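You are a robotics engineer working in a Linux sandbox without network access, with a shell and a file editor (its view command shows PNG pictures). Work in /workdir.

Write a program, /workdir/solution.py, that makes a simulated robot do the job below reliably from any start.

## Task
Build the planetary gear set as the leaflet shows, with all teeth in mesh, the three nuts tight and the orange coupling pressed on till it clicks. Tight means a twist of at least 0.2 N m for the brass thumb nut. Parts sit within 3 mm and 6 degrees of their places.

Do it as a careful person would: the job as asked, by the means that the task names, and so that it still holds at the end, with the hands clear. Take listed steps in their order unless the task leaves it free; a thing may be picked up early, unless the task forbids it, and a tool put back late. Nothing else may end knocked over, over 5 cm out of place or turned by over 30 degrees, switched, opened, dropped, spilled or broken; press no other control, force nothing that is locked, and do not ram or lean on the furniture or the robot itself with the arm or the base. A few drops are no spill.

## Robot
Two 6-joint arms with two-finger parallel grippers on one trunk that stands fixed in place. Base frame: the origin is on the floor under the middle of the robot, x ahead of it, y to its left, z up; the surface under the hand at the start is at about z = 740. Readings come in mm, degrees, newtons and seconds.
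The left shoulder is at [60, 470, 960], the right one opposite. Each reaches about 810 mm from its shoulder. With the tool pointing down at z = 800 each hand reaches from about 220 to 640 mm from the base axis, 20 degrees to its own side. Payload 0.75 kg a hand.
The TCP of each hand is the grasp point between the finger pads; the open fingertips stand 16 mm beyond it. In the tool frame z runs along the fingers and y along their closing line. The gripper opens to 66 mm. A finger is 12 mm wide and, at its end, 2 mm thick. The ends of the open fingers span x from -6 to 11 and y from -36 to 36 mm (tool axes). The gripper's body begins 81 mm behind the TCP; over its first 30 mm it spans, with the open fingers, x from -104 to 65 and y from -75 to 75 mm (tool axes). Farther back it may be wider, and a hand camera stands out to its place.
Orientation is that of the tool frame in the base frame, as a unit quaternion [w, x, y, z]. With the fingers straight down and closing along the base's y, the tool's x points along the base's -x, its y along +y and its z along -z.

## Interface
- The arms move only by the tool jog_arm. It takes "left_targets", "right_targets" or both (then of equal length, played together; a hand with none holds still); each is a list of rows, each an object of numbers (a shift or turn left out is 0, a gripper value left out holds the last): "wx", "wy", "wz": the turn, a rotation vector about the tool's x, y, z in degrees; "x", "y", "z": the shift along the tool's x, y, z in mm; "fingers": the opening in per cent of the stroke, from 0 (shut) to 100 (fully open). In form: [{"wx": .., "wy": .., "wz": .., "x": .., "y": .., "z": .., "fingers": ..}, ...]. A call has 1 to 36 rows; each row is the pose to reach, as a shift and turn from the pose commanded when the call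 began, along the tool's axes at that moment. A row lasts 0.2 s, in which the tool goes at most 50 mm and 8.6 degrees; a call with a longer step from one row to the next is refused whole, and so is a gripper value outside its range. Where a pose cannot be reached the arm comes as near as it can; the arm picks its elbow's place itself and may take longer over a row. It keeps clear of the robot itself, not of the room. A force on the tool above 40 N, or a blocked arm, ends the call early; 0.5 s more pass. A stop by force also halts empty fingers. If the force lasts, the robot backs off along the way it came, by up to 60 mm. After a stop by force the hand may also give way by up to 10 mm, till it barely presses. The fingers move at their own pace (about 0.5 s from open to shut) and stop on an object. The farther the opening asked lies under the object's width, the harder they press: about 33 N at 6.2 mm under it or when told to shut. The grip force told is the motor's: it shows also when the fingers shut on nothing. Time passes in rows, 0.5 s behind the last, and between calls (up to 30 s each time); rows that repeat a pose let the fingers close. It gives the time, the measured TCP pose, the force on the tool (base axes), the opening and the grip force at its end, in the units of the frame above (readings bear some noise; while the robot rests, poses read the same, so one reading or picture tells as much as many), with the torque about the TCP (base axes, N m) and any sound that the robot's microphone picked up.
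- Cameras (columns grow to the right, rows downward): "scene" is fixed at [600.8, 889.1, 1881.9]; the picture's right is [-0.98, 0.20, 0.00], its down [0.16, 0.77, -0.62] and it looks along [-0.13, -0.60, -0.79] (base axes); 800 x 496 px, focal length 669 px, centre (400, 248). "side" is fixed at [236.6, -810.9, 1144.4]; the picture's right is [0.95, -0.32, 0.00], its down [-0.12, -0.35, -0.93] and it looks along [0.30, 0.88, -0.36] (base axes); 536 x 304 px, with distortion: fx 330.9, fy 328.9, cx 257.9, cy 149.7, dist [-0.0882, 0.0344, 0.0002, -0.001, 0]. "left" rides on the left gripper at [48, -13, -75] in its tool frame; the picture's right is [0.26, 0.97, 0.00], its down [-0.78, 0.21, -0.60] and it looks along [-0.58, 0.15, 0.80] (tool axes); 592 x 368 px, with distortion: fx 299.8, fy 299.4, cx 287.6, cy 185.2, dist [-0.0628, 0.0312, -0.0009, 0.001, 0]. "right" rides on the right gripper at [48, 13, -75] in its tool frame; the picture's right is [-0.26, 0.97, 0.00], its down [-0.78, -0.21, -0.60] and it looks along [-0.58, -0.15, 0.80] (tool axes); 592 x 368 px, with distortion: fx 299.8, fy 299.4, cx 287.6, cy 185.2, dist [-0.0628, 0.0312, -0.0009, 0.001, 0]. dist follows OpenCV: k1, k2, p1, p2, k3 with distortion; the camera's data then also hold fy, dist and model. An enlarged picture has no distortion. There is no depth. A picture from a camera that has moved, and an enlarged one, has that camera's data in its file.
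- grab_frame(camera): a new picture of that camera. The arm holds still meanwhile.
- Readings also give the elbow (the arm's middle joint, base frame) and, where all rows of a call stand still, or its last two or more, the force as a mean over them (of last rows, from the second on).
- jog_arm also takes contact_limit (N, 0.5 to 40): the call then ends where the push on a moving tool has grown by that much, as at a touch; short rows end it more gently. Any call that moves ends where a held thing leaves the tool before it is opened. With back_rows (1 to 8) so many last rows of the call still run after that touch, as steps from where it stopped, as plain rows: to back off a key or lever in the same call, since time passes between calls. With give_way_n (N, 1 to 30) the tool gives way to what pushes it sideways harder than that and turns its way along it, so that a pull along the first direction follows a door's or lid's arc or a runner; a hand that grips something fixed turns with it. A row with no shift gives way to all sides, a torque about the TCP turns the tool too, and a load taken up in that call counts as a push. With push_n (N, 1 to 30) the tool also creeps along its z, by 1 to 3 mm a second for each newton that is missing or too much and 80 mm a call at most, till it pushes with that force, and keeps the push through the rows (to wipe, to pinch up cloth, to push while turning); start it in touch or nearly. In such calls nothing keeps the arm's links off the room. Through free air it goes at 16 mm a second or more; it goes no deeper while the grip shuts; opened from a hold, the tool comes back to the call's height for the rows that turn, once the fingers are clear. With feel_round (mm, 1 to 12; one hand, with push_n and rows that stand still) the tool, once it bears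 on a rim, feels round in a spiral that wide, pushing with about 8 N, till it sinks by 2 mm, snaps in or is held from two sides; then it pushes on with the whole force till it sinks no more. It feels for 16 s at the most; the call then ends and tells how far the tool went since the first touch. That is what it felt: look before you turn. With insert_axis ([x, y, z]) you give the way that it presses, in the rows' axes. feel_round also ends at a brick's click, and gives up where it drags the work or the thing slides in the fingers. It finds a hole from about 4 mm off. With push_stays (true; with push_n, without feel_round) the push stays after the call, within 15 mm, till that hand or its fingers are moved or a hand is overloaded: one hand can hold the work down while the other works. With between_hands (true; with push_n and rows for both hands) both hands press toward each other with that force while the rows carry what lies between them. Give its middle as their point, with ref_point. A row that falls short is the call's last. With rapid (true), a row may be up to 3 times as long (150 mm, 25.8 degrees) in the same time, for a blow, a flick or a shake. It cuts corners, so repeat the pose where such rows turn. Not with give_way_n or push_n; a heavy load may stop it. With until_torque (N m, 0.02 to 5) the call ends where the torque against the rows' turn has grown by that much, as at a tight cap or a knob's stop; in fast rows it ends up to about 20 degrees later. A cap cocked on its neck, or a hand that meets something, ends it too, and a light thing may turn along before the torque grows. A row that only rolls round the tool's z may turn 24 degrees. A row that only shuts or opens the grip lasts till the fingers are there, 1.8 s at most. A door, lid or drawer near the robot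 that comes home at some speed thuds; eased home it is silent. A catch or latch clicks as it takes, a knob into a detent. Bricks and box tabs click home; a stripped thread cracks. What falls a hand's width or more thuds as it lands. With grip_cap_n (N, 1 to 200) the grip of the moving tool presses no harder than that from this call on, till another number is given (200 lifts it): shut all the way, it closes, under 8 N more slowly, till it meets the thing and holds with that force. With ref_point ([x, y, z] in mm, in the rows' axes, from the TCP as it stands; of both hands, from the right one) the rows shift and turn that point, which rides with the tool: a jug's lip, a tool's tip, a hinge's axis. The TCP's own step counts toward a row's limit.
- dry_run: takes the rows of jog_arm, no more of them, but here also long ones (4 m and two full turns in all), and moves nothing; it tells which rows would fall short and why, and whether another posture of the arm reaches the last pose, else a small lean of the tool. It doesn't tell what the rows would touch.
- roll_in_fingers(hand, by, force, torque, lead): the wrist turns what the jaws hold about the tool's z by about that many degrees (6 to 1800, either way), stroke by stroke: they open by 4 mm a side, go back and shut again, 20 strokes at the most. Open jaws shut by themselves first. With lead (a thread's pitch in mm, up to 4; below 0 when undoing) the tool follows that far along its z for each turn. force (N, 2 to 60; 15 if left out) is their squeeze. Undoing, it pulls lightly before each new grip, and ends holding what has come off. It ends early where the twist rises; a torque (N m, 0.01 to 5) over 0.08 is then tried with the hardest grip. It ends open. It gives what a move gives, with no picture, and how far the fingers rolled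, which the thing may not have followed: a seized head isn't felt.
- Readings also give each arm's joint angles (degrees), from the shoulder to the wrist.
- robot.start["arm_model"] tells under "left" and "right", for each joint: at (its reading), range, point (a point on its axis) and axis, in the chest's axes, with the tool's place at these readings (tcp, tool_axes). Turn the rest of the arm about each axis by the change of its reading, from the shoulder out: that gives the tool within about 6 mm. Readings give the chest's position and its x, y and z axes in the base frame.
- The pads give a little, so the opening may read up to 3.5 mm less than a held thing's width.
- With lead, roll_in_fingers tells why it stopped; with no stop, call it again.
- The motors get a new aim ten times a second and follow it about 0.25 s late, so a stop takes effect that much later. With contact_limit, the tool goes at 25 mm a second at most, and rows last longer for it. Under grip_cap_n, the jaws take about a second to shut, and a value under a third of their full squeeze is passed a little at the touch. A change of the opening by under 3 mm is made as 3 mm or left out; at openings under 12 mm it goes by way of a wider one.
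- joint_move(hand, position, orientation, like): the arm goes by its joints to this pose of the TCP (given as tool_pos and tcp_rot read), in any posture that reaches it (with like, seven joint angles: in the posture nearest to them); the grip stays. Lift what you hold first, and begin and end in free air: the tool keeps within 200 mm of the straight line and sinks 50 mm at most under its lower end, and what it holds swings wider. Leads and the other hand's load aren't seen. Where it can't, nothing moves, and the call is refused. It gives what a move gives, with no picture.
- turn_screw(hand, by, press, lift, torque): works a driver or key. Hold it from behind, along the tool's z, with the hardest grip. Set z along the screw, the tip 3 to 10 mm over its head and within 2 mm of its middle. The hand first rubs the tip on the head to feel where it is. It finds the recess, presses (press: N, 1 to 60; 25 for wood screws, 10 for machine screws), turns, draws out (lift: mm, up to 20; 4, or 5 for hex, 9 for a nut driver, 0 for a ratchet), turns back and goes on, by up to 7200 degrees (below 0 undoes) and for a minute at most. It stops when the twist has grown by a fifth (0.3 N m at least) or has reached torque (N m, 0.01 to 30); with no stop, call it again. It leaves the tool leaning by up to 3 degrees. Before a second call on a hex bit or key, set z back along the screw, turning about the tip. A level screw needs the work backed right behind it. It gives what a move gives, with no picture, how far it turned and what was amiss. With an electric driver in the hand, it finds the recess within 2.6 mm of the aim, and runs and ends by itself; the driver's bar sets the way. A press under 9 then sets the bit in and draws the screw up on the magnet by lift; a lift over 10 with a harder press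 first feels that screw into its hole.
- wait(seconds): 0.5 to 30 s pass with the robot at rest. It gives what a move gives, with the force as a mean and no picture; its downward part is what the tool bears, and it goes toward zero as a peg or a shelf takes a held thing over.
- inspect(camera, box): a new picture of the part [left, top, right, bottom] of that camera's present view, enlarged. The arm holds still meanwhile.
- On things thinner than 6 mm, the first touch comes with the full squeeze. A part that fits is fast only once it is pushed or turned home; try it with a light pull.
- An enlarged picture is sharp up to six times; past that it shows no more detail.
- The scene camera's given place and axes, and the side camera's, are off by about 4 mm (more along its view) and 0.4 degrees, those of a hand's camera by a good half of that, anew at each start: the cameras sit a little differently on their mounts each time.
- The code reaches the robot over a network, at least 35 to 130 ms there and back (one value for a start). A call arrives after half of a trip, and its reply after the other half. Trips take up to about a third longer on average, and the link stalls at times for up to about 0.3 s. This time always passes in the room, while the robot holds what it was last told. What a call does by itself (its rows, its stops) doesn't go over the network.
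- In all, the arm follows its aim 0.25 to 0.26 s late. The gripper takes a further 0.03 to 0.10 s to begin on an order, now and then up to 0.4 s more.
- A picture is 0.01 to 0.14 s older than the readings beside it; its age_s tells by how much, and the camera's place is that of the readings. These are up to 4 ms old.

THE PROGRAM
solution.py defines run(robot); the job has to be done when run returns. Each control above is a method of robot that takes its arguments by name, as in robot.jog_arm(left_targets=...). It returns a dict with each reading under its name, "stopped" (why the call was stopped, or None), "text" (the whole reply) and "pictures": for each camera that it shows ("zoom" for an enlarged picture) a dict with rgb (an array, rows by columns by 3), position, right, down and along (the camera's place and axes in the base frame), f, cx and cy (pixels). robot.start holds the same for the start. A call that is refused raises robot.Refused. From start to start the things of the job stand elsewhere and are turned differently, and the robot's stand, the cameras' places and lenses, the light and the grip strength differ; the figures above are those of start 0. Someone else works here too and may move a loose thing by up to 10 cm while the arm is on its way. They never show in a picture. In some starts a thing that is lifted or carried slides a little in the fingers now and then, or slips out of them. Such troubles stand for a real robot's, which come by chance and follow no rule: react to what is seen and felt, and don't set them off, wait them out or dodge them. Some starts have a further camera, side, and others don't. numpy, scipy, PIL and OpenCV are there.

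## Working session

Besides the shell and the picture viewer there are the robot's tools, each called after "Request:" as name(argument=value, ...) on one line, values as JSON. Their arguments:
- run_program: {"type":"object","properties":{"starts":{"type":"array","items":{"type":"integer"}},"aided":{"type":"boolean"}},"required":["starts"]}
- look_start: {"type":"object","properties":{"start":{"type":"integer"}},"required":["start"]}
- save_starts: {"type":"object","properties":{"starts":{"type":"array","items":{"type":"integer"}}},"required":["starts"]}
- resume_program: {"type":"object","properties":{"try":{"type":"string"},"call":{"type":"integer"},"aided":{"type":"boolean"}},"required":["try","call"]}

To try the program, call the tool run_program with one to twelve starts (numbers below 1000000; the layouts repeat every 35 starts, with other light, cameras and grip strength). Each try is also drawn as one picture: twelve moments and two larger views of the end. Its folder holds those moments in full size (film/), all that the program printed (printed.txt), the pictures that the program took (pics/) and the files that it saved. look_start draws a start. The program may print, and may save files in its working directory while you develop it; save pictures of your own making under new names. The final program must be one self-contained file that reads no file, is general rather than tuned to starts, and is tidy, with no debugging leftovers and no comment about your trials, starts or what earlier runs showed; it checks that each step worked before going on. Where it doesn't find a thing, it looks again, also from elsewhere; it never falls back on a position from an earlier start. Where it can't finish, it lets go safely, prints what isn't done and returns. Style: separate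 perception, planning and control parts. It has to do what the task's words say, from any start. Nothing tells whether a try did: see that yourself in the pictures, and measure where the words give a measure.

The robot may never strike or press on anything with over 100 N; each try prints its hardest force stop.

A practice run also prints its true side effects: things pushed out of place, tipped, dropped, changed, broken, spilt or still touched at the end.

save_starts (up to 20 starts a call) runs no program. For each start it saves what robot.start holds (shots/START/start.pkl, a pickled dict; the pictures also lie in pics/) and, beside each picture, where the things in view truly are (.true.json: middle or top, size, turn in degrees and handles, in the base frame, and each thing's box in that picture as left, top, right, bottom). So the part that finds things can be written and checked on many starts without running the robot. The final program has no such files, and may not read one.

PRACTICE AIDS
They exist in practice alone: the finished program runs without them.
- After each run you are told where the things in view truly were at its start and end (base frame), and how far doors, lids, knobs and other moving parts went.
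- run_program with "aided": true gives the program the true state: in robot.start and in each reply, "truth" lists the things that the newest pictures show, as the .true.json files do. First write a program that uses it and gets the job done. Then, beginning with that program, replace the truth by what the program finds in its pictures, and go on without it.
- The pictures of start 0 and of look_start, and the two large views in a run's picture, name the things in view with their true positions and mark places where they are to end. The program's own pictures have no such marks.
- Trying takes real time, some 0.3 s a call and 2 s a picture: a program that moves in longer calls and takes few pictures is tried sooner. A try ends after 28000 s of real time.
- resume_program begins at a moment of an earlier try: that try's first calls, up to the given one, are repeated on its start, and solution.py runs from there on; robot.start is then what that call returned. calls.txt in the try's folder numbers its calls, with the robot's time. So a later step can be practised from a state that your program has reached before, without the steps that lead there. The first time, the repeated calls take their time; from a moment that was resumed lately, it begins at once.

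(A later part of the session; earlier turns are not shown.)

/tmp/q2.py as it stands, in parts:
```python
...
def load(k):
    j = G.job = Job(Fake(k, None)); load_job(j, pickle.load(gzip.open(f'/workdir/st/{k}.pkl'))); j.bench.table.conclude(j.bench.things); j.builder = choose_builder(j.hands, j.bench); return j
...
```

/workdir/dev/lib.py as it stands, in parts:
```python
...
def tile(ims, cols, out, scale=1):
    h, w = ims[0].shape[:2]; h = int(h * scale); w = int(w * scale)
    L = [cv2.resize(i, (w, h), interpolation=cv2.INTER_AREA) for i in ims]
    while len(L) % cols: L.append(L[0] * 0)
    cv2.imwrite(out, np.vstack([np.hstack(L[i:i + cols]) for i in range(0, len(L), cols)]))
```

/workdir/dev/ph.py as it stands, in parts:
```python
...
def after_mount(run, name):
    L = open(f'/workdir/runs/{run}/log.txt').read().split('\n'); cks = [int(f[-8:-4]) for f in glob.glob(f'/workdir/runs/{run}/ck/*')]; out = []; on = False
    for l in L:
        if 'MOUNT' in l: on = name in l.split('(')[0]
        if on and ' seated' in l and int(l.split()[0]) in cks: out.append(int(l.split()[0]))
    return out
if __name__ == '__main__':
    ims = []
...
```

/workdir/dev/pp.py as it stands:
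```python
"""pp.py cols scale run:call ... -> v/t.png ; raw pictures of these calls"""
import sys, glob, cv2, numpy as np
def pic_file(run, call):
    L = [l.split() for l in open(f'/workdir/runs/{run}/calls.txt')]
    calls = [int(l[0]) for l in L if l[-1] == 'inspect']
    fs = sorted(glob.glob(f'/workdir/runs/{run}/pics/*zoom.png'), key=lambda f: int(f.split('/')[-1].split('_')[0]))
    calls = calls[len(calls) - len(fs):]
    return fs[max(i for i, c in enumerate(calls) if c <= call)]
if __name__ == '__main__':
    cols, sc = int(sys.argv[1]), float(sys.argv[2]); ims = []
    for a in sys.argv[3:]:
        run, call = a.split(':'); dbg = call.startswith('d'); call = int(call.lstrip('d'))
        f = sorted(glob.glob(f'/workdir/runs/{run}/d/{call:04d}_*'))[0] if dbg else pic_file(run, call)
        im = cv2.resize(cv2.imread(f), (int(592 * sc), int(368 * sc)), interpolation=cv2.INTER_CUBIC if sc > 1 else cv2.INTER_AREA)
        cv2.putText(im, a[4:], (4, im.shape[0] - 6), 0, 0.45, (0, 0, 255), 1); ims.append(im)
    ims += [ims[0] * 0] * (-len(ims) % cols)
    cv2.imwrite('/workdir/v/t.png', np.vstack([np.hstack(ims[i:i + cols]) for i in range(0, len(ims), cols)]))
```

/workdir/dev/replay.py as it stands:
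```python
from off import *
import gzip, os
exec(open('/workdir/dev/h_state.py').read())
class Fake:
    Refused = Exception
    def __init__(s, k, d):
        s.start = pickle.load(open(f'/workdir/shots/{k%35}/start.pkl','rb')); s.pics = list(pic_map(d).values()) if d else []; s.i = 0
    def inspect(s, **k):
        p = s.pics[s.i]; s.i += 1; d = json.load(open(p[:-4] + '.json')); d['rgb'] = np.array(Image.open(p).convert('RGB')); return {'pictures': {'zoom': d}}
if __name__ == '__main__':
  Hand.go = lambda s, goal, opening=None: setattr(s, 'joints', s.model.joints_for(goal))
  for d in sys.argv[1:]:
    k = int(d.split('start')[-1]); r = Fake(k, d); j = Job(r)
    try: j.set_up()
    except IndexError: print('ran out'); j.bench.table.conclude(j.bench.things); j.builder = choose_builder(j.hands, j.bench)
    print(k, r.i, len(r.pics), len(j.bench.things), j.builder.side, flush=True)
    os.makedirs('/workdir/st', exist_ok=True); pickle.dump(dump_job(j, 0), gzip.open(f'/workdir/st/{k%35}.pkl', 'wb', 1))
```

```bash
cd /workdir; dev/lg 046_start61 723 876 'identify|scanned' | head -100
```

```text
 723 1126.3 seated 0.63 n80 [-0. 0.4 0.5 -0.4 0.1 0.2]
 723 1126.3 MESH True [0.4, -0.7, 0.4] carrier 0.61 64.2
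 723 1126.3 MOUNT right ring gear (512 -541) cost 1.4 head -1 lean 0 -> (446 -157)
 725 1132.9 loose 0.82 [-0.2 0.5 1.4 0. -0.1 0.2]
 728 1137.7 gripped w 12.2 F 30.1 err [-0.4 -0.6 -0.5]
 729 1139.5 ~off r [-3.6 1.2 -7.5] [0.09, 0.79, 0.26, -0.18, -0.05, 0.01] sag [-0.0, 0.4, 0.1, -0.1, 0.0, -0.1] True
 730 1139.5 held 0.83 n28 [0.1 -1.7 0.9 -0.5 -1.3 -0.6]
 732 1145.4 held 0.82 n28 [-0. 0.1 0.2 -0. -0.2 0.1]
 733 1145.4 align [-0.8 -1.1 52.1 -0.1 0.2 -0.] asm 0.61 n85 [0.2 0.4 -0.1] carrier 0.55 64.0
 735 1146.6 align [-0.7 -0.9 50.2 -0.1 0.1 -0.] asm 0.59 n87 [0.4 0.2 -0.] carrier 0.54 63.9
 737 1147.8 align [-0.6 -0.7 49.7 -0. 0.1 -0.] asm 0.63 n86 [0.3 0.3 -0.3] carrier 0.55 64.0
 738 1149.5 sink 40.0 [-0.6 0.6 40. 0. -0. 0.2] F [1.8 0.4 -1.4]
 739 1149.5 held 0.85 n28 [0. -0.1 -0. 0.2 -0.1 -0.1]
 741 1151.5 align [-0.4 0.3 22.8 -0. -0. 0.5] asm 0.64 n63 [0.2 0.4 0.] carrier 0.50 64.3
 742 1153.6 sink 10.5 [0.3 0.4 15.4 0.2 -0.1 0.6] F [-2. -2.4 5.6]
 743 1153.6 held 0.82 n28 [-0.3 0.1 0.5 0.5 0.4 0.1]
 744 1157.7 ! work 1.5 4 [-0.4 -0.1 12.7 0.2 0. 0.5] F [-2.3 -1.8 0.3]
 745 1158.7 sink 10.5 [-0.1 -0.1 12.7 0.2 0. 0.5] F [-0.1 -1.6 3.4]
 746 1158.7 held 0.78 n27 [-0.5 0.3 0.4 1. 0.8 0.2]
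 747 1160.6 sink 0.9 [-0. -0.3 10.8 0.3 0.1 0.7] F [-6.2 -4.9 18.8]
 748 1160.6 held 0.74 n27 [-0.2 0. 0.5 0.2 -0.1 0.1]
 749 1164.7 ! work 1.5 4 [-0.4 -0.5 11.1 0.1 -0.1 0.6] F [-0.2 -1.8 4.2]
 750 1166.3 sink 0.9 [-0.1 -0.5 10.9 0.2 -0.3 0.7] F [-5.8 -5.9 18.3]
 751 1166.3 held 0.69 n28 [-0.2 0.3 0.4 0.5 0.4 0.2]
 752 1170.5 ! work 3.0 6 [0.1 -0.8 10.5 0.1 -0.1 0.3] F [-0.1 -1.8 6.7]
 753 1172.1 sink 0.9 [0.4 -0.8 10.4 0.1 -0.2 0.4] F [-5.8 -5.3 18.1]
 754 1172.1 held 0.71 n28 [-0.5 0.5 0.7 0.4 0.1 0.4]
 755 1176.2 ! work 1.5 9 [-0. -0.7 10.4 0.2 0.1 0.4] F [-0.6 -0.7 11.8]
 756 1177.8 sink 0.9 [0.3 -0.4 10.4 0.1 -0.1 0.5] F [-5.8 -4.3 16.3]
 757 1177.8 held 0.77 n28 [-0.3 0.2 0.2 0.2 0.1 0.3]
 758 1181.9 ! work 3.0 9 [-0.3 -0.5 9.9 0.2 0.1 0.2] F [-4.5 -4.1 8.7]
 759 1183.5 sink 0.9 [-0.2 -0.3 9.7 0.3 0. 0.4] F [-4.1 -5.1 15.8]
 760 1183.5 held 0.76 n27 [-0.1 -0. 0.6 0. -0.2 0.1]
 760 1183.5 !! MISHAP the ring gear caught on its way in
 761 1186.4 !! STOP stopped in row 11 (right hand): the force on the tool passed its limit at 40 N (the readings are from after th
 763 1189.2 !! STOP stopped in row 4 (right hand): the held thing left the tool; the commanded pose is now the measured one
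 763 1189.2 ~off r [-7.8 171.4 100.] [21.43, 1.54, -26.17, 0.89, 28.51, 55.96] sag [-0.0, 0.4, 0.1, -0.1, 0.0, -0.1] False
 763 1189.2 !! MISHAP the ring gear slipped out of the fingers
 763 1189.2 MOUNT right ring gear (442 -155) cost 1.1 head 69 lean 0 -> (446 -156)
 766 1195.8 seated 0.78 n126 [-1.2 0.4 0.2 -0. 0.5 -1.2]
 766 1195.8 loose 0.78 [2.6 -3. -70. -0.2 -0.9 -2.3]
 769 1201.8 gripped w 12.5 F 29.6 err [-0.1 -0.5 -0.4]
 770 1201.8 held 0.84 n54 [-0. -0.4 0.7 0.1 -0. -0.8]
 771 1203.0 sink 2.2 [-1.1 0.8 0. 0.2 0.2 -0.4] F [9.9 11.7 -7.2]
 772 1203.0 held 0.87 n52 [-0.4 -0.5 -0.2 -0. 0. -0.8]
 773 1203.0 align [-1.4 -0.7 -0. 0.1 0.2 -1.] asm 0.49 n27 [-0.8 -0.4 0.2] carrier 0.51 62.8
 775 1204.2 align [-1. -0.7 0.2 0.1 0.2 -0.8] asm 0.47 n25 [-1.1 -0.5 0.2] carrier 0.56 63.2
 777 1205.3 align [0.1 -0.2 0.3 0.2 0. -0.4] asm 0.61 n30 [-1.2 -0.4 0.3] carrier 0.53 63.4
 782 1211.2 asm 0.48 n102 [-0.3 -1. -0.6] carrier 0.58 62.9
 783 1211.2 seated 0.79 n112 [-1. 0.4 1. 0.2 0.3 -1.1]
 783 1211.2 MOUNT right sun gear shaft (394 20) cost 1.5 head 56 lean 12 -> (445 -158)
 785 1215.6 loose 0.68 [-3. 1.4 0.1 0. 0.1 0.]
 788 1219.9 gripped w 13.5 F 29.7 err [-0.2 -0.1 -0.8]
 789 1221.7 ~off r [-1.4 -0.4 -4.6] [0.0, 0.32, 0.26, 0.27, -0.27, -0.13] sag [-0.0, 0.1, 0.1, -0.1, 0.2, 0.1] True
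 790 1221.7 held 0.75 n108 [-0. -0.3 0.3 -0.1 0.2 11.8]
 792 1226.2 held 0.76 n108 [-0. -0.1 -0.2 -0.2 0.2 -0.3]
 793 1226.2 align [1. 0.2 23.7 -0.1 0.4 -2.4] asm 0.65 n127 [-0.5 -1.3 0.4] carrier 0.57 63.3
 795 1227.9 align [0.2 0.2 22.8 0.1 -0.1 0.7] asm 0.67 n124 [-1. -1.2 0.2] carrier 0.57 63.2
 796 1229.9 sink 11.8 [0.8 1. 15.3 0.3 -0.1 0.3] F [0.7 1.1 9.7]
 797 1229.9 held 0.74 n108 [-0.1 0. 0.1 0.1 0.2 0.8]
 798 1231.4 sink 8.0 [2.2 2.4 15.4 0.7 -0.7 0.3] F [-0.2 -0.4 12.6]
 799 1231.4 held 0.75 n110 [-1.3 -0.7 0.2 -0.9 1.7 0.2]
 800 1235.5 ! work 1.5 4 [-0.5 -0.9 14.1 -0.2 -0. -0.6] F [-2.3 -1.5 9.8]
 801 1236.9 sink 8.0 [0.5 0.9 14.3 0.2 -0.2 -0.2] F [-3.9 -3.3 11.9]
 802 1236.9 held 0.76 n107 [0.7 0.8 0.2 1.2 -1.1 -0.1]
 803 1241.0 ! work 3.0 6 [-2.3 -2.4 12.2 -0.4 0.2 -0.2] F [-4.7 -4.2 10.]
 804 1242.2 sink 8.0 [-0.2 0.8 12.9 0.1 -0.2 0.3] F [-9.3 -7.1 9.3]
 805 1242.2 held 0.75 n107 [1.7 1.5 1.1 2.6 -2.8 -0.8]
 806 1244.0 sink 17.5 [-0.2 0.9 16.5 0.1 -0.1 0.2] F [-7.4 -6.9 -0.7]
 807 1246.4 sink 17.5 [-0.7 0.9 16.5 0. -0. -0.2] F [8.5 9.2 -4.5]
 808 1247.4 sink 13.5 [0.4 0.8 15.3 0.2 -0.3 0.2] F [1.9 2.1 6.7]
 809 1251.4 ! work 1.5 9 [-4.4 -3.3 2.3 -0.9 0.9 -0.2] F [-1.1 -0.3 0.1]
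 810 1252.8 sink 8.0 [-3.4 -1.5 2.5 -0.7 0.8 0.1] F [0.7 1.9 -9.7]
 811 1254.2 sink -3.0 [0.4 1. 0.3 0.1 -0.2 -0.] F [1.1 1.6 8.6]
 816 1260.9 asm 0.66 n157 [-1.4 -1.3 0.2] carrier 0.62 64.8
 817 1260.9 seated 0.67 n124 [0.3 0.5 1.1 0.1 -0.2 1.5]
 817 1260.9 MOUNT right carrier top (681 -333) cost 2.8 head 12 lean 12 -> (444 -158)
 819 1267.2 loose 0.81 [-0. 2.8 0.2 0.1 -0. 0.3]
 822 1271.7 gripped w 28.7 F 29.9 err [0.4 0.8 -0.7]
 824 1273.5 held 0.74 n143 [-0.3 0.7 0.2 0.2 0.1 1.3]
 826 1279.1 held 0.72 n143 [-0. -0. 0. 0. 0.1 -0.]
 827 1279.1 align [-0.6 2.7 59.8 0.2 0. 0.1] asm 0.62 n193 [-1.3 -1.4 0.4] carrier 0.59 64.6
 829 1280.6 align [-1.4 1.4 58.1 0.2 -0. -0.] asm 0.67 n188 [-1.2 -1.3 0.3] carrier 0.58 64.6
 831 1281.8 align [-0.1 -0.2 56.2 -0.1 0.1 -0.1] asm 0.64 n192 [-1.1 -1.4 0.5] carrier 0.60 64.6
 832 1283.5 sink 48.0 [0.5 0.4 48.2 0.1 0.1 -0.] F [1.3 0.9 3.1]
 833 1283.5 held 0.70 n142 [-0. 0.3 0.3 0.2 0.2 -0.1]
 835 1286.3 align [0.5 -0.3 13.8 -0. 0.1 -0.1] asm 0.66 n188 [-1.4 -1.5 0.6] carrier 0.54 64.7
 836 1288.5 sink 0.7 [0.2 -0.2 0.9 0.1 -0. -0.1] F [1.2 1.2 2.7]
 837 1288.5 held 0.74 n98 [-0. -0.1 0. -0.5 0.2 -0.1]
 842 1293.6 asm 0.63 n248 [-1.1 -1.2 0.1] carrier 0.59 64.9
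 843 1293.6 seated 0.71 n118 [0.1 -0.4 -0.4 0.2 0.3 0.2]
 843 1293.6 MOUNT right housing cover (351 -560) cost 0.1 head -17 lean 0 -> (445 -158)
 845 1301.0 loose 0.76 [-0.9 -0. 1. -0.1 -0. -5.9]
 848 1305.5 gripped w 45.5 F 29.6 err [0.2 0.3 -0.3]
 850 1307.2 held 0.69 n135 [-0.5 -0.1 0.1 -0.2 -0.2 0.]
 852 1313.8 held 0.66 n134 [0.1 -0.1 -0.1 0.1 -0.1 0.]
 853 1313.8 align [-2.1 -1.8 44.8 0.4 0.3 -0.3] asm 0.00 n0 [-0. 0. -0.] carrier 0.00 64.6
 855 1315.1 align [0.4 -1.5 42.3 0.1 0.2 -0.4] asm 0.00 n0 [-0. 0. -0.] carrier 0.00 64.6
 857 1316.2 align [-0.1 -1.1 41.5 -0.3 0.2 -0.] asm 0.00 n0 [-0. 0. -0.] carrier 0.00 64.6
 859 1317.1 align [0.2 -1.1 40. -0.2 -0.1 -0.1] asm 0.00 n0 [-0. 0. -0.] carrier 0.00 64.6
```

```bash
cd /workdir; python dev/pp.py 3 0.75 046_start59:d462 046_start59:d468 046_start59:d470 046_start59:471 046_start59:475 046_start59:484; grep -E "^(467|469|472) " runs/046_start59/texts.txt | cut -c1-600
```

```text
467 "t: 705.5\nleft_tool_pos: [303.8, 73.6, 784.6]\nleft_tcp_rot: [0.009, 0.032, 0.999, 0.032]\nleft_wrist_force: [1.9, -2.8, -13.3]\nleft_torque: [0.08, -0.2, -0.06]\nleft_gripper_width: 12.2\nleft_grip_force: 33.5\nleft_joint angles: [59.6, 38.0, 0.0, 87.9, -3.3, 56.8, 57.8]\nleft_elbow: [177.0, 270.3, 1160.0]\nright_tool_pos: [328.6, -415.2, 984.8]\nright_tcp_rot: [0.007, -0.045, 0.998, 0.039]\nright_wrist_force: [2.1, 0.4, -1.4]\nright_torque: [0.03, -0.13, -0.02]\nright_gripper_width: 66.0\nright_grip_force: 0.1\nright_joint angles: [8.4, -14.8, 0.0, 120.6, 4.6, 73.1, 1.9]\nright_elbow: [
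469 "t: 710.0\nleft_tool_pos: [428.8, 218.2, 872.3]\nleft_tcp_rot: [0.0, -0.149, 0.989, 0.026]\nleft_wrist_force: [-9.5, 1.2, 10.0]\nleft_torque: [0.37, 0.38, 0.12]\nleft_gripper_width: 13.1\nleft_grip_force: 33.5\nleft_joint angles: [35.3, 25.9, 0.0, 90.3, -2.4, 66.0, 53.4]\nleft_elbow: [211.1, 362.9, 1204.0]\nright_tool_pos: [328.7, -415.1, 985.0]\nright_tcp_rot: [0.007, -0.045, 0.998, 0.039]\nright_wrist_force: [2.4, 0.1, -1.3]\nright_torque: [0.04, -0.11, 0.0]\nright_gripper_width: 66.0\nright_grip_force: 0.1\nright_joint angles: [8.4, -14.9, 0.0, 120.6, 4.6, 73.1, 1.9]\nright_elbow: [41.0
472 "t: 713.5\nleft_tool_pos: [434.6, 216.2, 866.7]\nleft_tcp_rot: [0.067, -0.142, 0.987, 0.024]\nleft_wrist_force: [7.0, -9.9, -5.8]\nleft_torque: [0.17, 0.41, -0.04]\nleft_gripper_width: 12.7\nleft_grip_force: 33.4\nleft_joint angles: [37.4, 24.3, 0.0, 94.6, -8.7, 58.1, 58.2]\nleft_elbow: [200.9, 362.1, 1208.9]\nright_tool_pos: [328.8, -415.1, 985.2]\nright_tcp_rot: [0.008, -0.045, 0.998, 0.039]\nright_wrist_force: [1.8, 1.2, -1.2]\nright_torque: [0.05, -0.07, -0.02]\nright_gripper_width: 66.0\nright_grip_force: 0.2\nright_joint angles: [8.4, -14.9, 0.0, 120.5, 4.5, 73.1, 1.9]\nright_elbow: 
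```

View /workdir/v/t.png

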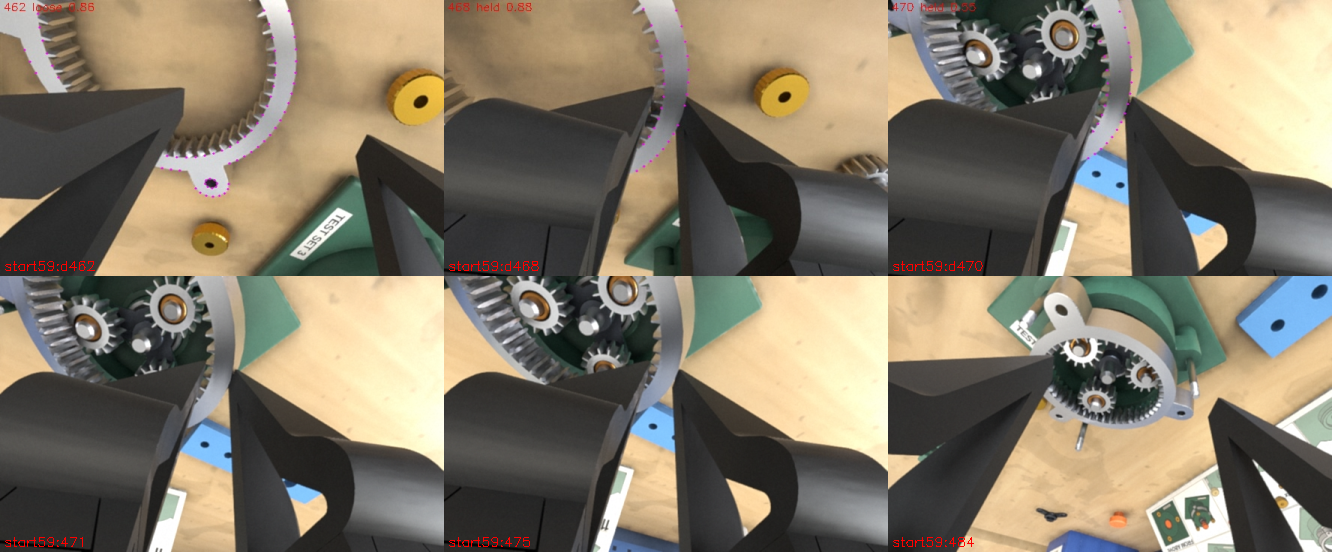

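```bash
cd /workdir/dev; cat > t7.py <<'E'
from ph import *
import sys
def moves(run):
    out={}
    with open(f'/workdir/runs/{run}/moves.pkl','rb') as f:
        while True:
            try: n,k,kw,r=pickle.load(f); out[n]=(k,kw,r)
            except EOFError: break
    return out
if __name__=='__main__':
    ims=[]
    for s in (59,60,61,63,64,65,66,68,77):
        run=f'046_start{s}'; L=open(f'/workdir/runs/{run}/log.txt').read().split('\n')
        i=max(k for k,l in enumerate(L) if 'MOUNT' in l and 'ring gear' in l and abs(float(l.split('(')[1].split()[0])-float(l.split('(')[2].split()[0]))+abs(float(l.split('(')[1].split()[1].strip(')'))-float(l.split('(')[2].split()[1].strip(')')))>30)
        held=[int(l.split()[0]) for l in L[i:i+14] if ' held' in l][:2]
        print(s, [re.sub(r' +',' ',l)[:70] for l in L[i:i+14] if ' held' in l or 'off' in l][:4])
        for n in held:
            im=cv2.imread(glob.glob(f'/workdir/runs/{run}/d/{n:04d}_*')[0]); ims.append(cv2.resize(im,None,fx=.42,fy=.42,interpolation=cv2.INTER_AREA))
    tile(ims,6,'/workdir/v/t.png')
    k,kw,r=moves('046_start59')[469]
    print([[round(row[a]) for a in ('x','y','z','wx','wy','wz')] for row in kw['left_targets']])
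E
python t7.py
```

```text
59 [' 467 705.5 ~off l [-3.1 3.7 -9. ] [-0.13, 0.91, 0.33, 0.11, -0.03, 0.0', ' 468 705.5 held 0.88 n29 [-0.1 2.1 -0.6 0.1 -0.2 -1.4]', ' 469 710.0 ~off l [-11.3 -7.1 5.5] [-1.28, -1.09, 0.69, -0.63, 0.88, -', ' 470 710.0 held 0.55 n27 [-2.1 2.2 -4.3 7.1 0.3 -0.8]']
60 [' 559 870.0 ~off r [-3.2 -1.1 -7.8] [0.02, 0.66, 0.61, -0.12, -0.76, -0', ' 560 870.0 held 0.90 n30 [-0.1 -0.7 0.4 0.2 -0.4 0.3]', ' 562 874.4 held 0.90 n30 [-0. -0. -0.2 0.2 0.2 -0.3]', ' 569 878.5 held 0.87 n30 [-0. 0. 0.1 -0. 0. -0.1]']
61 [' 729 1139.5 ~off r [-3.6 1.2 -7.5] [0.09, 0.79, 0.26, -0.18, -0.05, 0.', ' 730 1139.5 held 0.83 n28 [ 0.1 -1.7 0.9 -0.5 -1.3 -0.6]', ' 732 1145.4 held 0.82 n28 [-0. 0.1 0.2 -0. -0.2 0.1]', ' 739 1149.5 held 0.85 n28 [ 0. -0.1 -0. 0.2 -0.1 -0.1]']
63 [' 639 970.0 ~off r [-4.6 0.5 -8.4] [0.06, 0.93, 0.28, -0.33, 0.0, 0.03]', ' 640 970.0 held 0.79 n28 [-0.6 -0.4 0.4 -0.2 -0.6 0.2]', ' 642 975.8 held 0.83 n28 [-0.3 0.2 0.3 0.1 0.3 0.2]', ' 651 980.9 held 0.83 n28 [-0.1 0.1 0.1 0. 0.2 0.1]']
64 [' 590 891.9 ~off l [ -2.7 4.9 -11.1] [0.03, 1.17, 0.06, -0.21, 0.51, 0.', ' 591 891.9 held 0.81 n31 [ 0.9 -1.7 0.1 0. 0.9 -1.1]', ' 593 896.8 held 0.78 n31 [ 0.1 -0.1 -0. -0.1 -0. -0.1]', ' 600 901.5 held 0.81 n31 [ 0.1 -0. 0.1 -0. -0.3 0. ]']
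65 [' 523 836.5 ~off l [ -3.6 6.8 -15.2] [0.05, 1.36, 0.47, -0.09, 0.26, -0', ' 524 836.5 held 0.80 n77 [-0.2 -0.5 0.2 0. 0.1 1.2]', ' 526 841.4 held 0.81 n78 [ 0. -0.1 -0.1 -0. -0.1 0.1]', ' 535 847.4 held 0.78 n78 [-0. -0.1 -0.1 -0.1 -0. 0.1]']
66 [' 561 927.5 ~off l [ -2.5 5.1 -10.8] [-0.12, 1.14, 0.13, -0.07, 0.51, 0', ' 562 927.5 held 0.88 n42 [-0.6 0.7 -1. -0.4 -0.5 -0.7]', ' 564 935.3 held 0.83 n42 [ 0.1 0.3 -0.1 0.2 -0.3 -0.2]', ' 571 940.0 held 0.80 n43 [ 0. 0.1 -0.1 0.2 -0.1 -0.2]']
68 [' 481 677.9 ~off l [ -3.8 4. -10.2] [-0.05, 0.95, 0.26, -0.29, 0.25, 0.', ' 482 677.9 held 0.88 n36 [-0. 0.8 -0.9 -0.4 -1.2 -0.9]', ' 484 682.8 held 0.85 n36 [ 0. -0. -0.2 0. 0. 0.1]', ' 491 687.0 held 0.85 n36 [-0.1 0.1 0.1 0. -0.1 -0. ]']
77 [' 442 698.4 ~off l [-1.2 2.5 -7.5] [-0.01, 0.81, 0.17, 0.13, -0.22, -0.', ' 443 698.4 held 0.89 n27 [-0.5 1.1 -0.6 -0.1 -0.3 -0.7]', ' 445 703.0 held 0.84 n27 [-0. 0.1 0.2 0.1 0.1 -0.1]', ' 450 706.4 held 0.87 n27 [ 0. 0.2 0. 0.3 -0. -0.1]']
[[1, 3, -15, -1, 0, 0], [0, 4, -34, -1, 0, 0], [0, 5, -52, -1, 0, 0], [-1, 6, -71, -1, 0, 0], [-1, 7, -90, -1, 0, 0], [-1, 7, -90, -1, 0, 0], [-6, 15, -87, -1, 0, -1], [-17, 29, -86, -1, 0, -3], [-34, 50, -84, -1, 0, -6], [-54, 77, -83, -1, 0, -9], [-76, 105, -81, -1, 0, -13], [-97, 131, -80, -1, 0, -16], [-113, 152, -69, -2, 1, -19], [-123, 166, -68, -2, 1, -20], [-127, 171, -68, -2, 1, -21], [-127, 171, -68, -2, 1, -21], [-126, 172, -58, -2, 1, -21], [-125, 172, -56, -2, 1, -21], [-125, 172, -54, -2, 1, -21]]
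```

View /workdir/v/t.png

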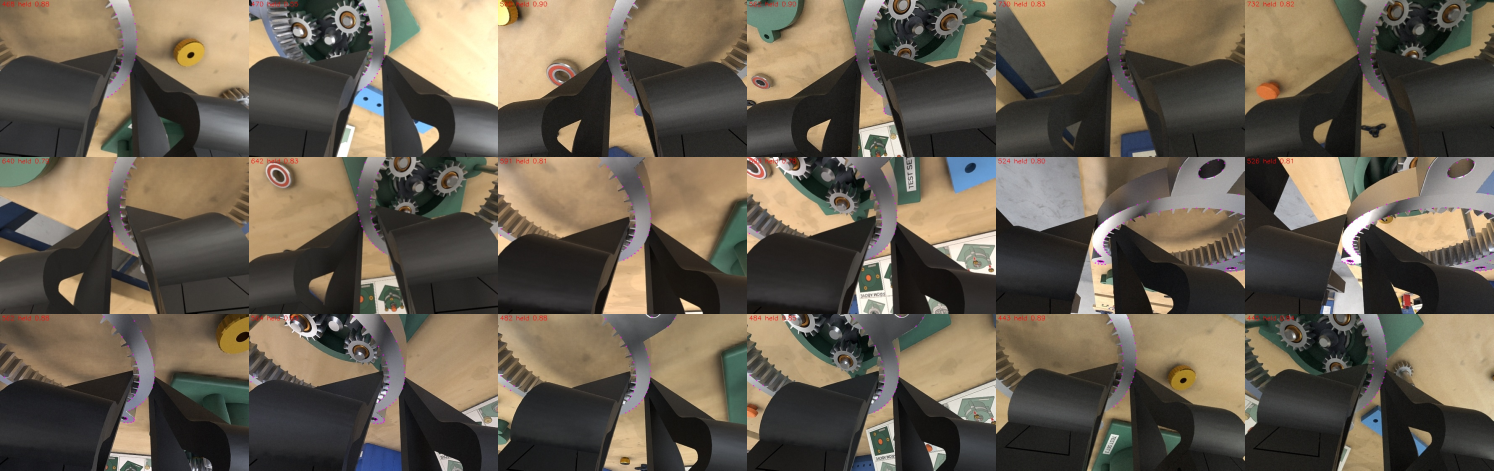

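```bash
cd /workdir; dev/lg 046_start61 860 912 'identify|scanned' | head -48; for s in 60 63 64 65 66 68 77; do echo "== $s"; awk '/MOUNT|CARRY/{on=/MOUNT.*housing cover/} on' runs/046_start$s/log.txt | grep -E "align|sink|work|seated|MISH" | sed -E 's/  +/ /g; s/\[ /[/g; s/ \]/]/g; s/carrier.*//' | cut -d' ' -f4- | cut -c1-75| tail -n +2; done
```

```text
 860 1318.6 sink 33.0 [-0.2 0.6 34. -0. -0.2 -0.1] F [1.5 0.5 0.7]
 861 1318.6 held 0.67 n134 [-0. -0. 0. 0. 0. 0.]
 862 1320.6 sink 22.0 [1.7 0.4 28.1 0.1 -0.6 0.] F [3.5 2.7 9.3]
 863 1320.6 held 0.69 n135 [-0.8 0.4 0.5 0.8 1.2 -0.]
 864 1324.7 ! work 1.5 4 [0.7 -0. 27.8 0.2 -0.1 0.3] F [4.6 2.6 6.1]
 865 1325.9 sink 22.0 [1.7 0.1 27. 0.3 -0.3 -0.] F [4. 2.5 10.1]
 866 1325.9 held 0.70 n136 [-1. 0.9 0.8 2. 1.5 -0.]
 867 1330.1 ! work 3.0 6 [-0. 1.2 28.9 0.4 -0.1 -0.5] F [-3.1 -2.3 9.4]
 868 1331.5 sink 22.0 [0.8 1.4 28.8 0.4 -0.3 -0.2] F [-0.1 0.2 10.8]
 869 1331.5 held 0.67 n136 [-0.2 0. 0.1 -0. 0.5 -0.]
 870 1335.6 ! work 1.5 9 [0.5 1.4 28.8 0.6 0. -0.2] F [4.3 2.6 14.5]
 871 1337.0 sink 22.0 [0.7 1.5 28.7 0.5 -0.1 -0.2] F [2.2 1.6 12.7]
 872 1337.0 held 0.66 n135 [-0.2 -0. 0. 0. 0.3 -0.]
 873 1341.1 ! work 3.0 9 [0.1 1.5 28.9 0.5 -0.2 -0.4] F [-3.1 -3.1 11.3]
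 874 1342.5 sink 22.0 [0.4 1.7 28.8 0.5 -0.4 -0.4] F [-0.6 -1.3 12.2]
 875 1342.5 held 0.68 n136 [-0.2 -0. 0. -0.1 0.5 -0.]
 875 1342.5 !! MISHAP the housing cover caught on its way in
 878 1350.6 held 0.65 n136 [0.1 0. 0. -0.1 -0.2 0.]
 879 1352.3 sink 6.0 [1.3 -0.5 6.4 -0.1 -0.3 -0.3] F [0.6 1.8 1.4]
 880 1353.9 sink -3.0 [1.6 -0.4 0.1 0. -0.3 -0.1] F [-0.5 0.4 11.9]
 883 1357.9 MOUNT right housing cover (362 -340) cost 0.1 head 38 lean 0 -> (446 -157)
 885 1360.2 loose 0.74 [-0.1 1.3 -0. -0. 0.1 7.4]
 888 1364.8 gripped w 45.5 F 30.2 err [-0.9 -0.3 -0.9]
 890 1366.7 held 0.68 n135 [1.3 -0. 1.6 -0. -0.5 0.]
 892 1372.4 held 0.64 n135 [0. -0. -0.1 -0. -0.1 -0.]
 893 1372.4 align [-2.3 -0.8 43.3 -0.3 0.6 -0.1] asm 0.00 n0 [-0. 0. -0.] carrier 0.00 64.6
 895 1373.9 align [-0.8 -0.4 41.7 -0.2 0.2 -0.1] asm 0.00 n0 [-0. 0. -0.] carrier 0.00 64.6
 896 1375.6 sink 33.0 [-0.7 -0.2 32. -0.1 0. -0.] F [0.9 1. 0.5]
 897 1375.6 held 0.65 n136 [-0.1 0.1 0.2 0. 0.2 0.]
 898 1377.7 sink 22.0 [-0. -0.1 29.3 0. -0.1 -0.4] F [0.7 -0.8 16.]
 899 1377.7 held 0.67 n136 [-0.1 -0.1 -0.1 -0.1 0.2 -0.]
 900 1381.9 ! work 1.5 4 [-0.4 -0.3 29.1 0.2 0.1 -0.1] F [0.3 0.4 10.2]
 901 1383.3 sink 22.0 [-0.3 -0.2 29.1 0.2 0.1 -0.1] F [-5.4 -5.2 11.1]
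 902 1383.3 held 0.66 n136 [-0.1 -0.2 0.1 -0.3 0.1 -0.]
 903 1387.4 ! work 3.0 6 [-0.3 0. 26.9 -0.1 -0.1 0.2] F [-4.1 -4.6 6.2]
 904 1388.6 sink 22.0 [-0.2 0.1 26.8 -0.1 -0.1 0.2] F [-2.8 -1.3 9.2]
 905 1388.6 held 0.66 n138 [-0.6 -1. 0.8 -2.1 1.4 0.]
 906 1392.7 ! work 1.5 9 [-0.5 -0.9 29.2 -0.1 -0.1 0.1] F [-1.1 -1.7 13.8]
 907 1394.1 sink 22.0 [-0.5 -0.8 29.2 -0.1 -0. 0.1] F [-5.7 -3.8 11.2]
 908 1394.1 held 0.68 n140 [-0.1 -0.1 0. -0.1 0.2 0.]
 909 1398.3 ! work 3.0 9 [-0.3 -1. 29.4 -0.1 -0. -0.1] F [-1.1 -1. 15.9]
 910 1399.7 sink 22.0 [-0.2 -0.7 29.3 -0. -0. -0.1] F [-4.7 -3.7 12.9]
 911 1399.7 held 0.67 n140 [-0. 0. 0. 0.1 0.2 0.]
 911 1399.7 !! MISHAP the housing cover caught on its way in
== 60
sink 33.0 [-1.6 -1.1 30.1 -0.5 0.5 -0.1] F [1.8 1.4 0.1]
sink 22.0 [-1.2 -0.6 21.1 -0.2 0.2 0.1] F [1.6 1.1 0.7]
sink 9.3 [-0.5 -0.3 8. 0. 0.1 -0.1] F [1.6 1.6 1.1]
sink -3.0 [0.1 -0.4 0.2 -0.1 -0.1 0.1] F [1.2 -0.1 7.]
seated 0.78 n149 [-0.3 -0.6 -0.1 0.1 0.1 0.2]
== 63
align [-0.4 -1.3 41.9 -0.1 0.3 0.3] asm 0.00 n0 [0. -0. 0.] 
align [-0.7 -1.1 42.3 -0. 0.3 -0.3] asm 0.00 n0 [0. -0. 0.] 
align [-0.3 0.1 39.4 -0.2 -0.2 0.] asm 0.00 n0 [0. -0. 0.] 
sink 33.0 [-0.9 -0.5 33.2 -0.2 0.4 0.1] F [-2. -0.8 -0.4]
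sink 22.0 [0.1 -0.4 22.2 -0.2 0.3 0.1] F [1.2 -0.3 0.7]
sink 10.1 [0.1 -0.1 11.1 0. 0. -0.4] F [-0.5 0.8 1.]
sink -0.9 [-0.2 -0. 0.9 0.1 -0.2 -0.1] F [2.3 0.2 4.2]
seated 0.68 n160 [-0.8 -0.4 0.3 -0.1 0.4 -0.1]
== 64
align [1.7 -0.8 43.8 0. -0.1 0.4] asm 0.00 n0 [-0. 0. 0.] 
align [0.4 0.4 41.7 0.1 -0.1 0.3] asm 0.00 n0 [-0. 0. 0.] 
sink 33.0 [-0.8 -0. 32.6 0.1 -0.1 -0.] F [1.5 -0.2 2.3]
sink 22.0 [-1.1 0.5 20.1 0.4 -0. 0.] F [-1. 0.2 0.9]
sink 7.9 [-0.4 -0.1 6.9 0.2 0. -0.] F [0.2 -0.3 0.8]
sink -3.0 [-0.1 -0.2 -0.2 0.1 -0.1 -0.] F [2.6 -3.2 11.7]
seated 0.72 n160 [0.5 -0. -0.3 -0. 0.4 0.]
== 65
align [0.4 3.5 43.6 0.3 -0.1 -0.] asm 0.00 n0 [-0. -0. -0.] 
align [1.1 1.2 42.6 0. -0.1 0.3] asm 0.00 n0 [-0. -0. -0.] 
align [0.6 0.9 40.8 0.1 -0.1 0.2] asm 0.00 n0 [-0. -0. -0.] 
sink 33.0 [0.6 -0.6 34.3 0.1 -0. 0.3] F [0.4 -0.5 1.3]
sink 22.0 [0.1 -1. 23.3 0.2 0. 0.2] F [-0.1 -0.4 0.3]
sink 11.1 [-0.4 -0.9 12. -0.1 0.1 -0.1] F [1.1 -0.6 1.2]
sink -0.1 [-0.6 -1.4 1.5 -0.2 0.2 -0.] F [1. -1.4 1.3]
seated 0.77 n134 [0.4 -0.1 0.3 0.2 0.3 -0.3]
== 66
align [1.5 0.1 45.4 0.2 -0.1 0.1] asm 0.00 n0 [0. 0. -0.] 
align [-0.4 0.2 43.5 -0.1 0.2 0.1] asm 0.00 n0 [0. 0. -0.] 
sink 33.0 [-0.9 0.6 31.6 0. -0. -0.6] F [0.1 -0.8 0.9]
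sink 22.0 [-0.7 0.8 20.9 0.4 -0.2 -0.3] F [0.2 0.7 1.5]
sink 8.5 [-0.8 0.6 8.1 0.1 0.1 -0.2] F [1.5 -0.5 1.]
sink -3.0 [-0.7 -0.7 -0.3 -0.1 0.1 -0.3] F [-0.6 1.5 9.5]
seated 0.81 n122 [0.3 -0. 0.3 0.2 0.1 -0.2]
== 68
align [0.4 -0.7 44.4 -0.2 0.1 0.1] asm 0.00 n0 [0. -0. 0.] 
sink 33.0 [0.4 1. 31.9 -0.2 0.1 0.2] F [0.9 0.5 0.6]
sink 22.0 [0.5 1.2 21. 0.1 0. 0.1] F [0.1 -0.6 0.5]
sink 8.8 [-0.2 1.1 9.3 0.1 -0.1 0.1] F [2.7 -0.7 0.]
sink -2.6 [0.4 0.1 0.4 -0.2 -0.2 -0.1] F [-4.8 4. 5.9]
seated 0.76 n162 [0.1 -0.2 -0.3 -0.1 0.1 0.]
== 77
sink 33.0 [-0.6 0.2 33. -0.2 -0.2 -0.1] F [2. -1.4 1.3]
sink 22.0 [-0.1 0.4 21.5 0.1 -0.1 -0.] F [0.3 -0.7 1.]
sink 9.6 [-0.4 0.3 14.3 -0.2 0.3 -0.] F [-1.8 0.4 11.2]
! work 1.5 4 [1.2 1.3 7.3 0.2 -0.7 0.1] F [6.1 -5.2 1.4]
sink 9.6 [0.4 1.4 7.1 0.3 -0.3 0.1] F [11.9 -9.1 -7.3]
sink -3.0 [0.1 0.1 0. -0.2 0. 0.2] F [-10. 9.1 2.4]
seated 0.75 n152 [-0. -0.1 0. 0.3 0.1 -0.3]
```

```bash
cd /workdir; cat src/f_calib.py; cat > dev/seg <<'E'
#!/bin/bash
# seg RUN 'kind regex' 'line regex' : lines of the MOUNT segments
awk -v k="MOUNT.*$2" '/MOUNT|CARRY|DRAG|SEARCH|MESH/{on=($0~k)} on' /workdir/runs/$1/log.txt | grep -E "${3:-.}" | sed -E 's/  +/ /g; s/^ //; s/\[ /[/g; s/ \]/]/g; s/ carrier [0-9].*//' | cut -d' ' -f1,3- | cut -c1-${W:-90}
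E
chmod +x dev/seg; for s in 60 63 64 65 66 68 77; do echo "== $s"; dev/seg 046_start$s 'ring gear' 'sink|work|seated|MISH' | tail -n +2; done; dev/seg 046_start77 'sun gear' 'sink|work|seated|MISH|MOUNT';  dev/seg 046_start77 'carrier top' 'sink|work|seated|MISH|held|MOUNT'
```

```text
class Calibration:
    """Works out both arms' errors and the housing's places from the pictures in which the housing was measured."""

    READING_NOISE = np.diag(np.square([0.25, 0.25, 0.25, 0.05, 0.05, 0.05]))

    def __init__(self, models):
        self.models, self.places, self.sightings = models, [], []

    @property
    def housing(self):
        return self.places[-1]

    def housing_moved(self, roughly):
        self.places.append(upright([roughly[0, 3], roughly[1, 3], TABLE], yaw_of(roughly)))

    def add(self, model, joints, seen, information):
        noise = 4 * np.linalg.inv(information + 1e-4 * np.eye(6)) + self.READING_NOISE
        self.sightings.append((self.models.index(model), len(self.places) - 1, joints, seen, np.linalg.inv(noise)))
        self.solve()

    def solve(self):
        size = 36 + 3 * len(self.places)
        stiffness = np.r_[np.tile(ArmModel.SPREAD, 2), np.full(size - 36, 100.0)] ** -2
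        for trust in (1e6, 100.0, 25.0, 25.0):
            errors = np.concatenate([model.errors for model in self.models] + [np.zeros(size - 36)])
            normal, pull = np.diag(stiffness), -stiffness * errors
            for arm, place, joints, seen, weight in self.sightings:
                model, housing = self.models[arm], self.places[place]
                misfit = pose_twist(inverse(housing) @ model.tool(joints) @ model.mount @ seen)
                slope = np.zeros((6, size))
                slope[:, 18 * arm:18 * arm + 18] = model.sensitivity(joints, housing)
                slope[:, 36 + 3 * place:39 + 3 * place] = -np.eye(6)[:, [0, 1, 5]]
                weighted = slope.T @ weight / (1 + misfit @ weight @ misfit / trust)
                normal += weighted @ slope
                pull -= weighted @ misfit
            self.covariance = np.linalg.inv(normal)
            step = self.covariance @ pull
            for arm, model in enumerate(self.models):
                model.adopt(model.errors + step[18 * arm:18 * arm + 18])
            self.places = [place @ upright([x, y, 0], yaw) for place, (x, y, yaw) in zip(self.places, step[36:].reshape(-1, 3))]
== 60
572 sink 10.5 [0.2 -0.6 11. -0.1 0. -0.1] F [0. 0.7 -1.3]
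574 sink -1.3 [0.3 -0.3 1.9 0.2 0.1 -0.] F [0.4 -0.3 1.2]
581 seated 0.91 n79 [-0.1 -0.2 0.4 -0.1 0.2 -0.1]
== 63
654 sink 10.5 [0.1 -0.2 10.6 0.1 -0.1 0.3] F [0.8 0.3 -1.6]
656 sink -1.2 [0.4 -0.4 1.1 0. -0.2 -0.] F [0.4 0. 6.8]
663 seated 0.83 n76 [0.3 -0.3 1.2 -0.4 0.3 0.1]
== 64
610 sink 10.5 [-0. 1. -2.3 -0.3 0. -0.7] F [2.2 -1.1 -0.7]
617 seated 0.83 n75 [0.2 -0.4 0.3 -0. -0.2 -0.]
== 65
538 sink 10.5 [-0.6 0.7 11.9 -0.1 0.1 -0.1] F [-1.3 0.6 -1.2]
540 sink 0.6 [-1.2 0.5 2. -0.5 0.4 0.] F [1.3 -0.5 -1.2]
547 seated 0.89 n93 [-0.2 -0.2 0.1 -0.1 -0.1 0.]
== 66
574 sink 10.5 [-0.3 -1.1 15.5 -0.4 0.1 -0.3] F [-1.4 2.6 6.8]
576 ! work 1.5 4 [-0.6 -0. 13.6 -0. 0.1 -0.1] F [5.1 -4.4 0.1]
577 sink 10.5 [-0.5 -0.3 13.5 -0.1 0.1 -0.] F [-4.4 2.3 3.7]
579 ! work 3.0 6 [-0.5 0.2 10.8 0.2 0.1 0.] F [4.8 -3.9 -0.4]
580 sink 10.5 [-0.4 -0.1 10.2 0. -0. 0.] F [1.5 -2.1 -3.1]
582 sink -0.8 [-0.3 0. 0.7 -0.2 0. 0.2] F [-7. 4.2 -1.7]
589 seated 0.91 n72 [0.1 0.1 -0. -0.2 -0.1 -0.]
== 68
494 sink 10.5 [0.3 0.4 12.3 -0.3 -0.1 0.4] F [1.8 -0.9 -2.5]
496 sink 0.8 [0.5 0.1 2.4 -0.2 -0. 0.1] F [-6. 3.3 -0.6]
498 sink -3.0 [0.7 0.1 0.3 -0.2 -0. 0.3] F [0.4 1.5 8.2]
505 seated 0.89 n74 [0. -0.1 0.2 0. -0.1 -0.3]
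== 77
453 sink 10.5 [0.7 0.3 9.6 -0.1 -0.2 -0.3] F [-3.5 1.9 -2.3]
455 sink -2.2 [0. -0. 0.2 -0. 0. -0.3] F [1.6 0.4 1.5]
462 seated 0.87 n76 [-0.1 -0. 0.3 -0. -0.4 0.2]
462 MOUNT left sun gear shaft (444 280) cost 0.0 head -26 lean 0 -> (467 161)
475 sink 11.8 [-0.5 -0.4 12.2 0.1 0.1 -0.1] F [1.1 -1.4 2.6]
476 sink 8.0 [-0.8 -0.1 7. 0.1 0.1 -0.1] F [2. -1.1 1.6]
477 sink -3.0 [-0.1 -0.3 0.1 0.2 -0. 0.] F [-1. 0.5 9.2]
483 seated 0.72 n133 [0.2 0.1 0.4 0.1 -0.1 0.2]
543 MOUNT left sun gear shaft (467 161) cost 0.0 head -37 lean 0 -> (466 162)
545 seated 0.75 n129 [0. -0.1 0.2 0.2 0.1 -2.2]
550 sink 19.0 [-1.6 0.1 16.8 0.2 0.6 0.] F [1. -1.2 -6.7]
555 sink 8.0 [-0.8 0.1 7.6 0.3 0. 0.2] F [-0.8 -0.2 2.9]
556 sink -3.0 [-1.4 0. -0.1 0.1 0.2 0.1] F [-6.2 5.2 7.8]
562 seated 0.73 n134 [-0.3 0.2 0. 0.1 0. 1.]
498 MOUNT left carrier top (289 32) cost 0.6 head -92 lean 0 -> (467 161)
506 held 0.76 n172 [0.1 0.4 -0.3 0.2 0.1 0.1]
508 held 0.78 n172 [0. -0.1 -0.3 0. -0.1 -0.]
512 sink 48.0 [-0.2 0.1 47.8 -0. -0.3 0.1] F [1.4 -1.6 2.3]
513 held 0.75 n172 [-0. 0.1 0.1 0. -0. -0.]
522 sink 0.7 [-0.2 -2.8 6.9 -0.7 0.3 0.1] F [2.2 -0.7 14.8]
523 held 0.76 n121 [0.1 0.1 0.3 0.5 -0.4 0.1]
524 ! work 1.5 4 [0.1 -0.2 7.3 -0. 0. 0.] F [-1.3 0.6 7.9]
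525 sink 0.7 [-0.2 -1.6 7.4 -0.4 0.1 -0.] F [-6.5 6.3 9.8]
526 held 0.73 n128 [0. 0. 0.1 -0.3 0. 0.1]
527 ! work 3.0 6 [-0.2 -1.8 7.3 -0.3 0.1 -0.3] F [0.9 -0.4 13.4]
528 sink 0.7 [-0.5 -2.8 7.2 -0.5 0.2 -0.3] F [3.2 -1.3 14.3]
529 held 0.77 n121 [-0. -0. -0.2 0.2 -0.1 0.2]
530 ! work 1.5 9 [-0.5 -0.4 6.8 0.1 0.3 -0.4] F [2.2 -1.1 16.8]
531 sink 0.7 [-0.7 -2.8 6.8 -0.5 0.3 -0.1] F [2.3 -1.3 15.2]
532 held 0.78 n124 [0. 0. -0. 0.2 0. 0.]
533 ! work 3.0 9 [-0.4 -1.1 6.9 0.1 0.1 -0.4] F [1.4 -0.7 16.6]
534 sink 0.7 [-0.8 -2.9 7.4 -0.3 0.2 -0.3] F [2.4 -0.8 14.3]
535 held 0.81 n124 [0. 0.1 0.1 0.1 -0.1 0.1]
535 !! MISHAP the carrier top caught on its way in
538 held 0.79 n172 [-0. -0.2 -0.4 -0.1 0.3 -0.1]
539 sink 6.0 [-0.7 -0.9 7.2 -0.2 0.2 -0.2] F [1.8 -0.4 3.4]
540 sink -3.0 [-0.6 -0.8 -0.2 -0.1 0.2 -0.5] F [-1.3 0.7 10.3]
562 MOUNT left carrier top (441 330) cost 0.5 head -20 lean 0 -> (466 161)
569 held 0.78 n174 [0.5 0.8 -0.4 0.5 -0.3 0.]
571 held 0.76 n174 [-0. 0. 0. -0.1 -0. 0.]
577 sink 48.0 [0.8 0.5 46.4 0.2 0.1 -0.1] F [0.3 0. 1.9]
578 held 0.75 n174 [-0. -0. 0.1 0. 0. -0.1]
581 sink 0.7 [-0.3 0.4 -0.1 -0. -0. -0.3] F [2. -0.8 3.2]
582 held 0.76 n114 [0. 0. -0. 0.1 -0. 0.]
588 seated 0.74 n146 [0.3 0.3 -0.4 0.2 0.5 -0.]
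```

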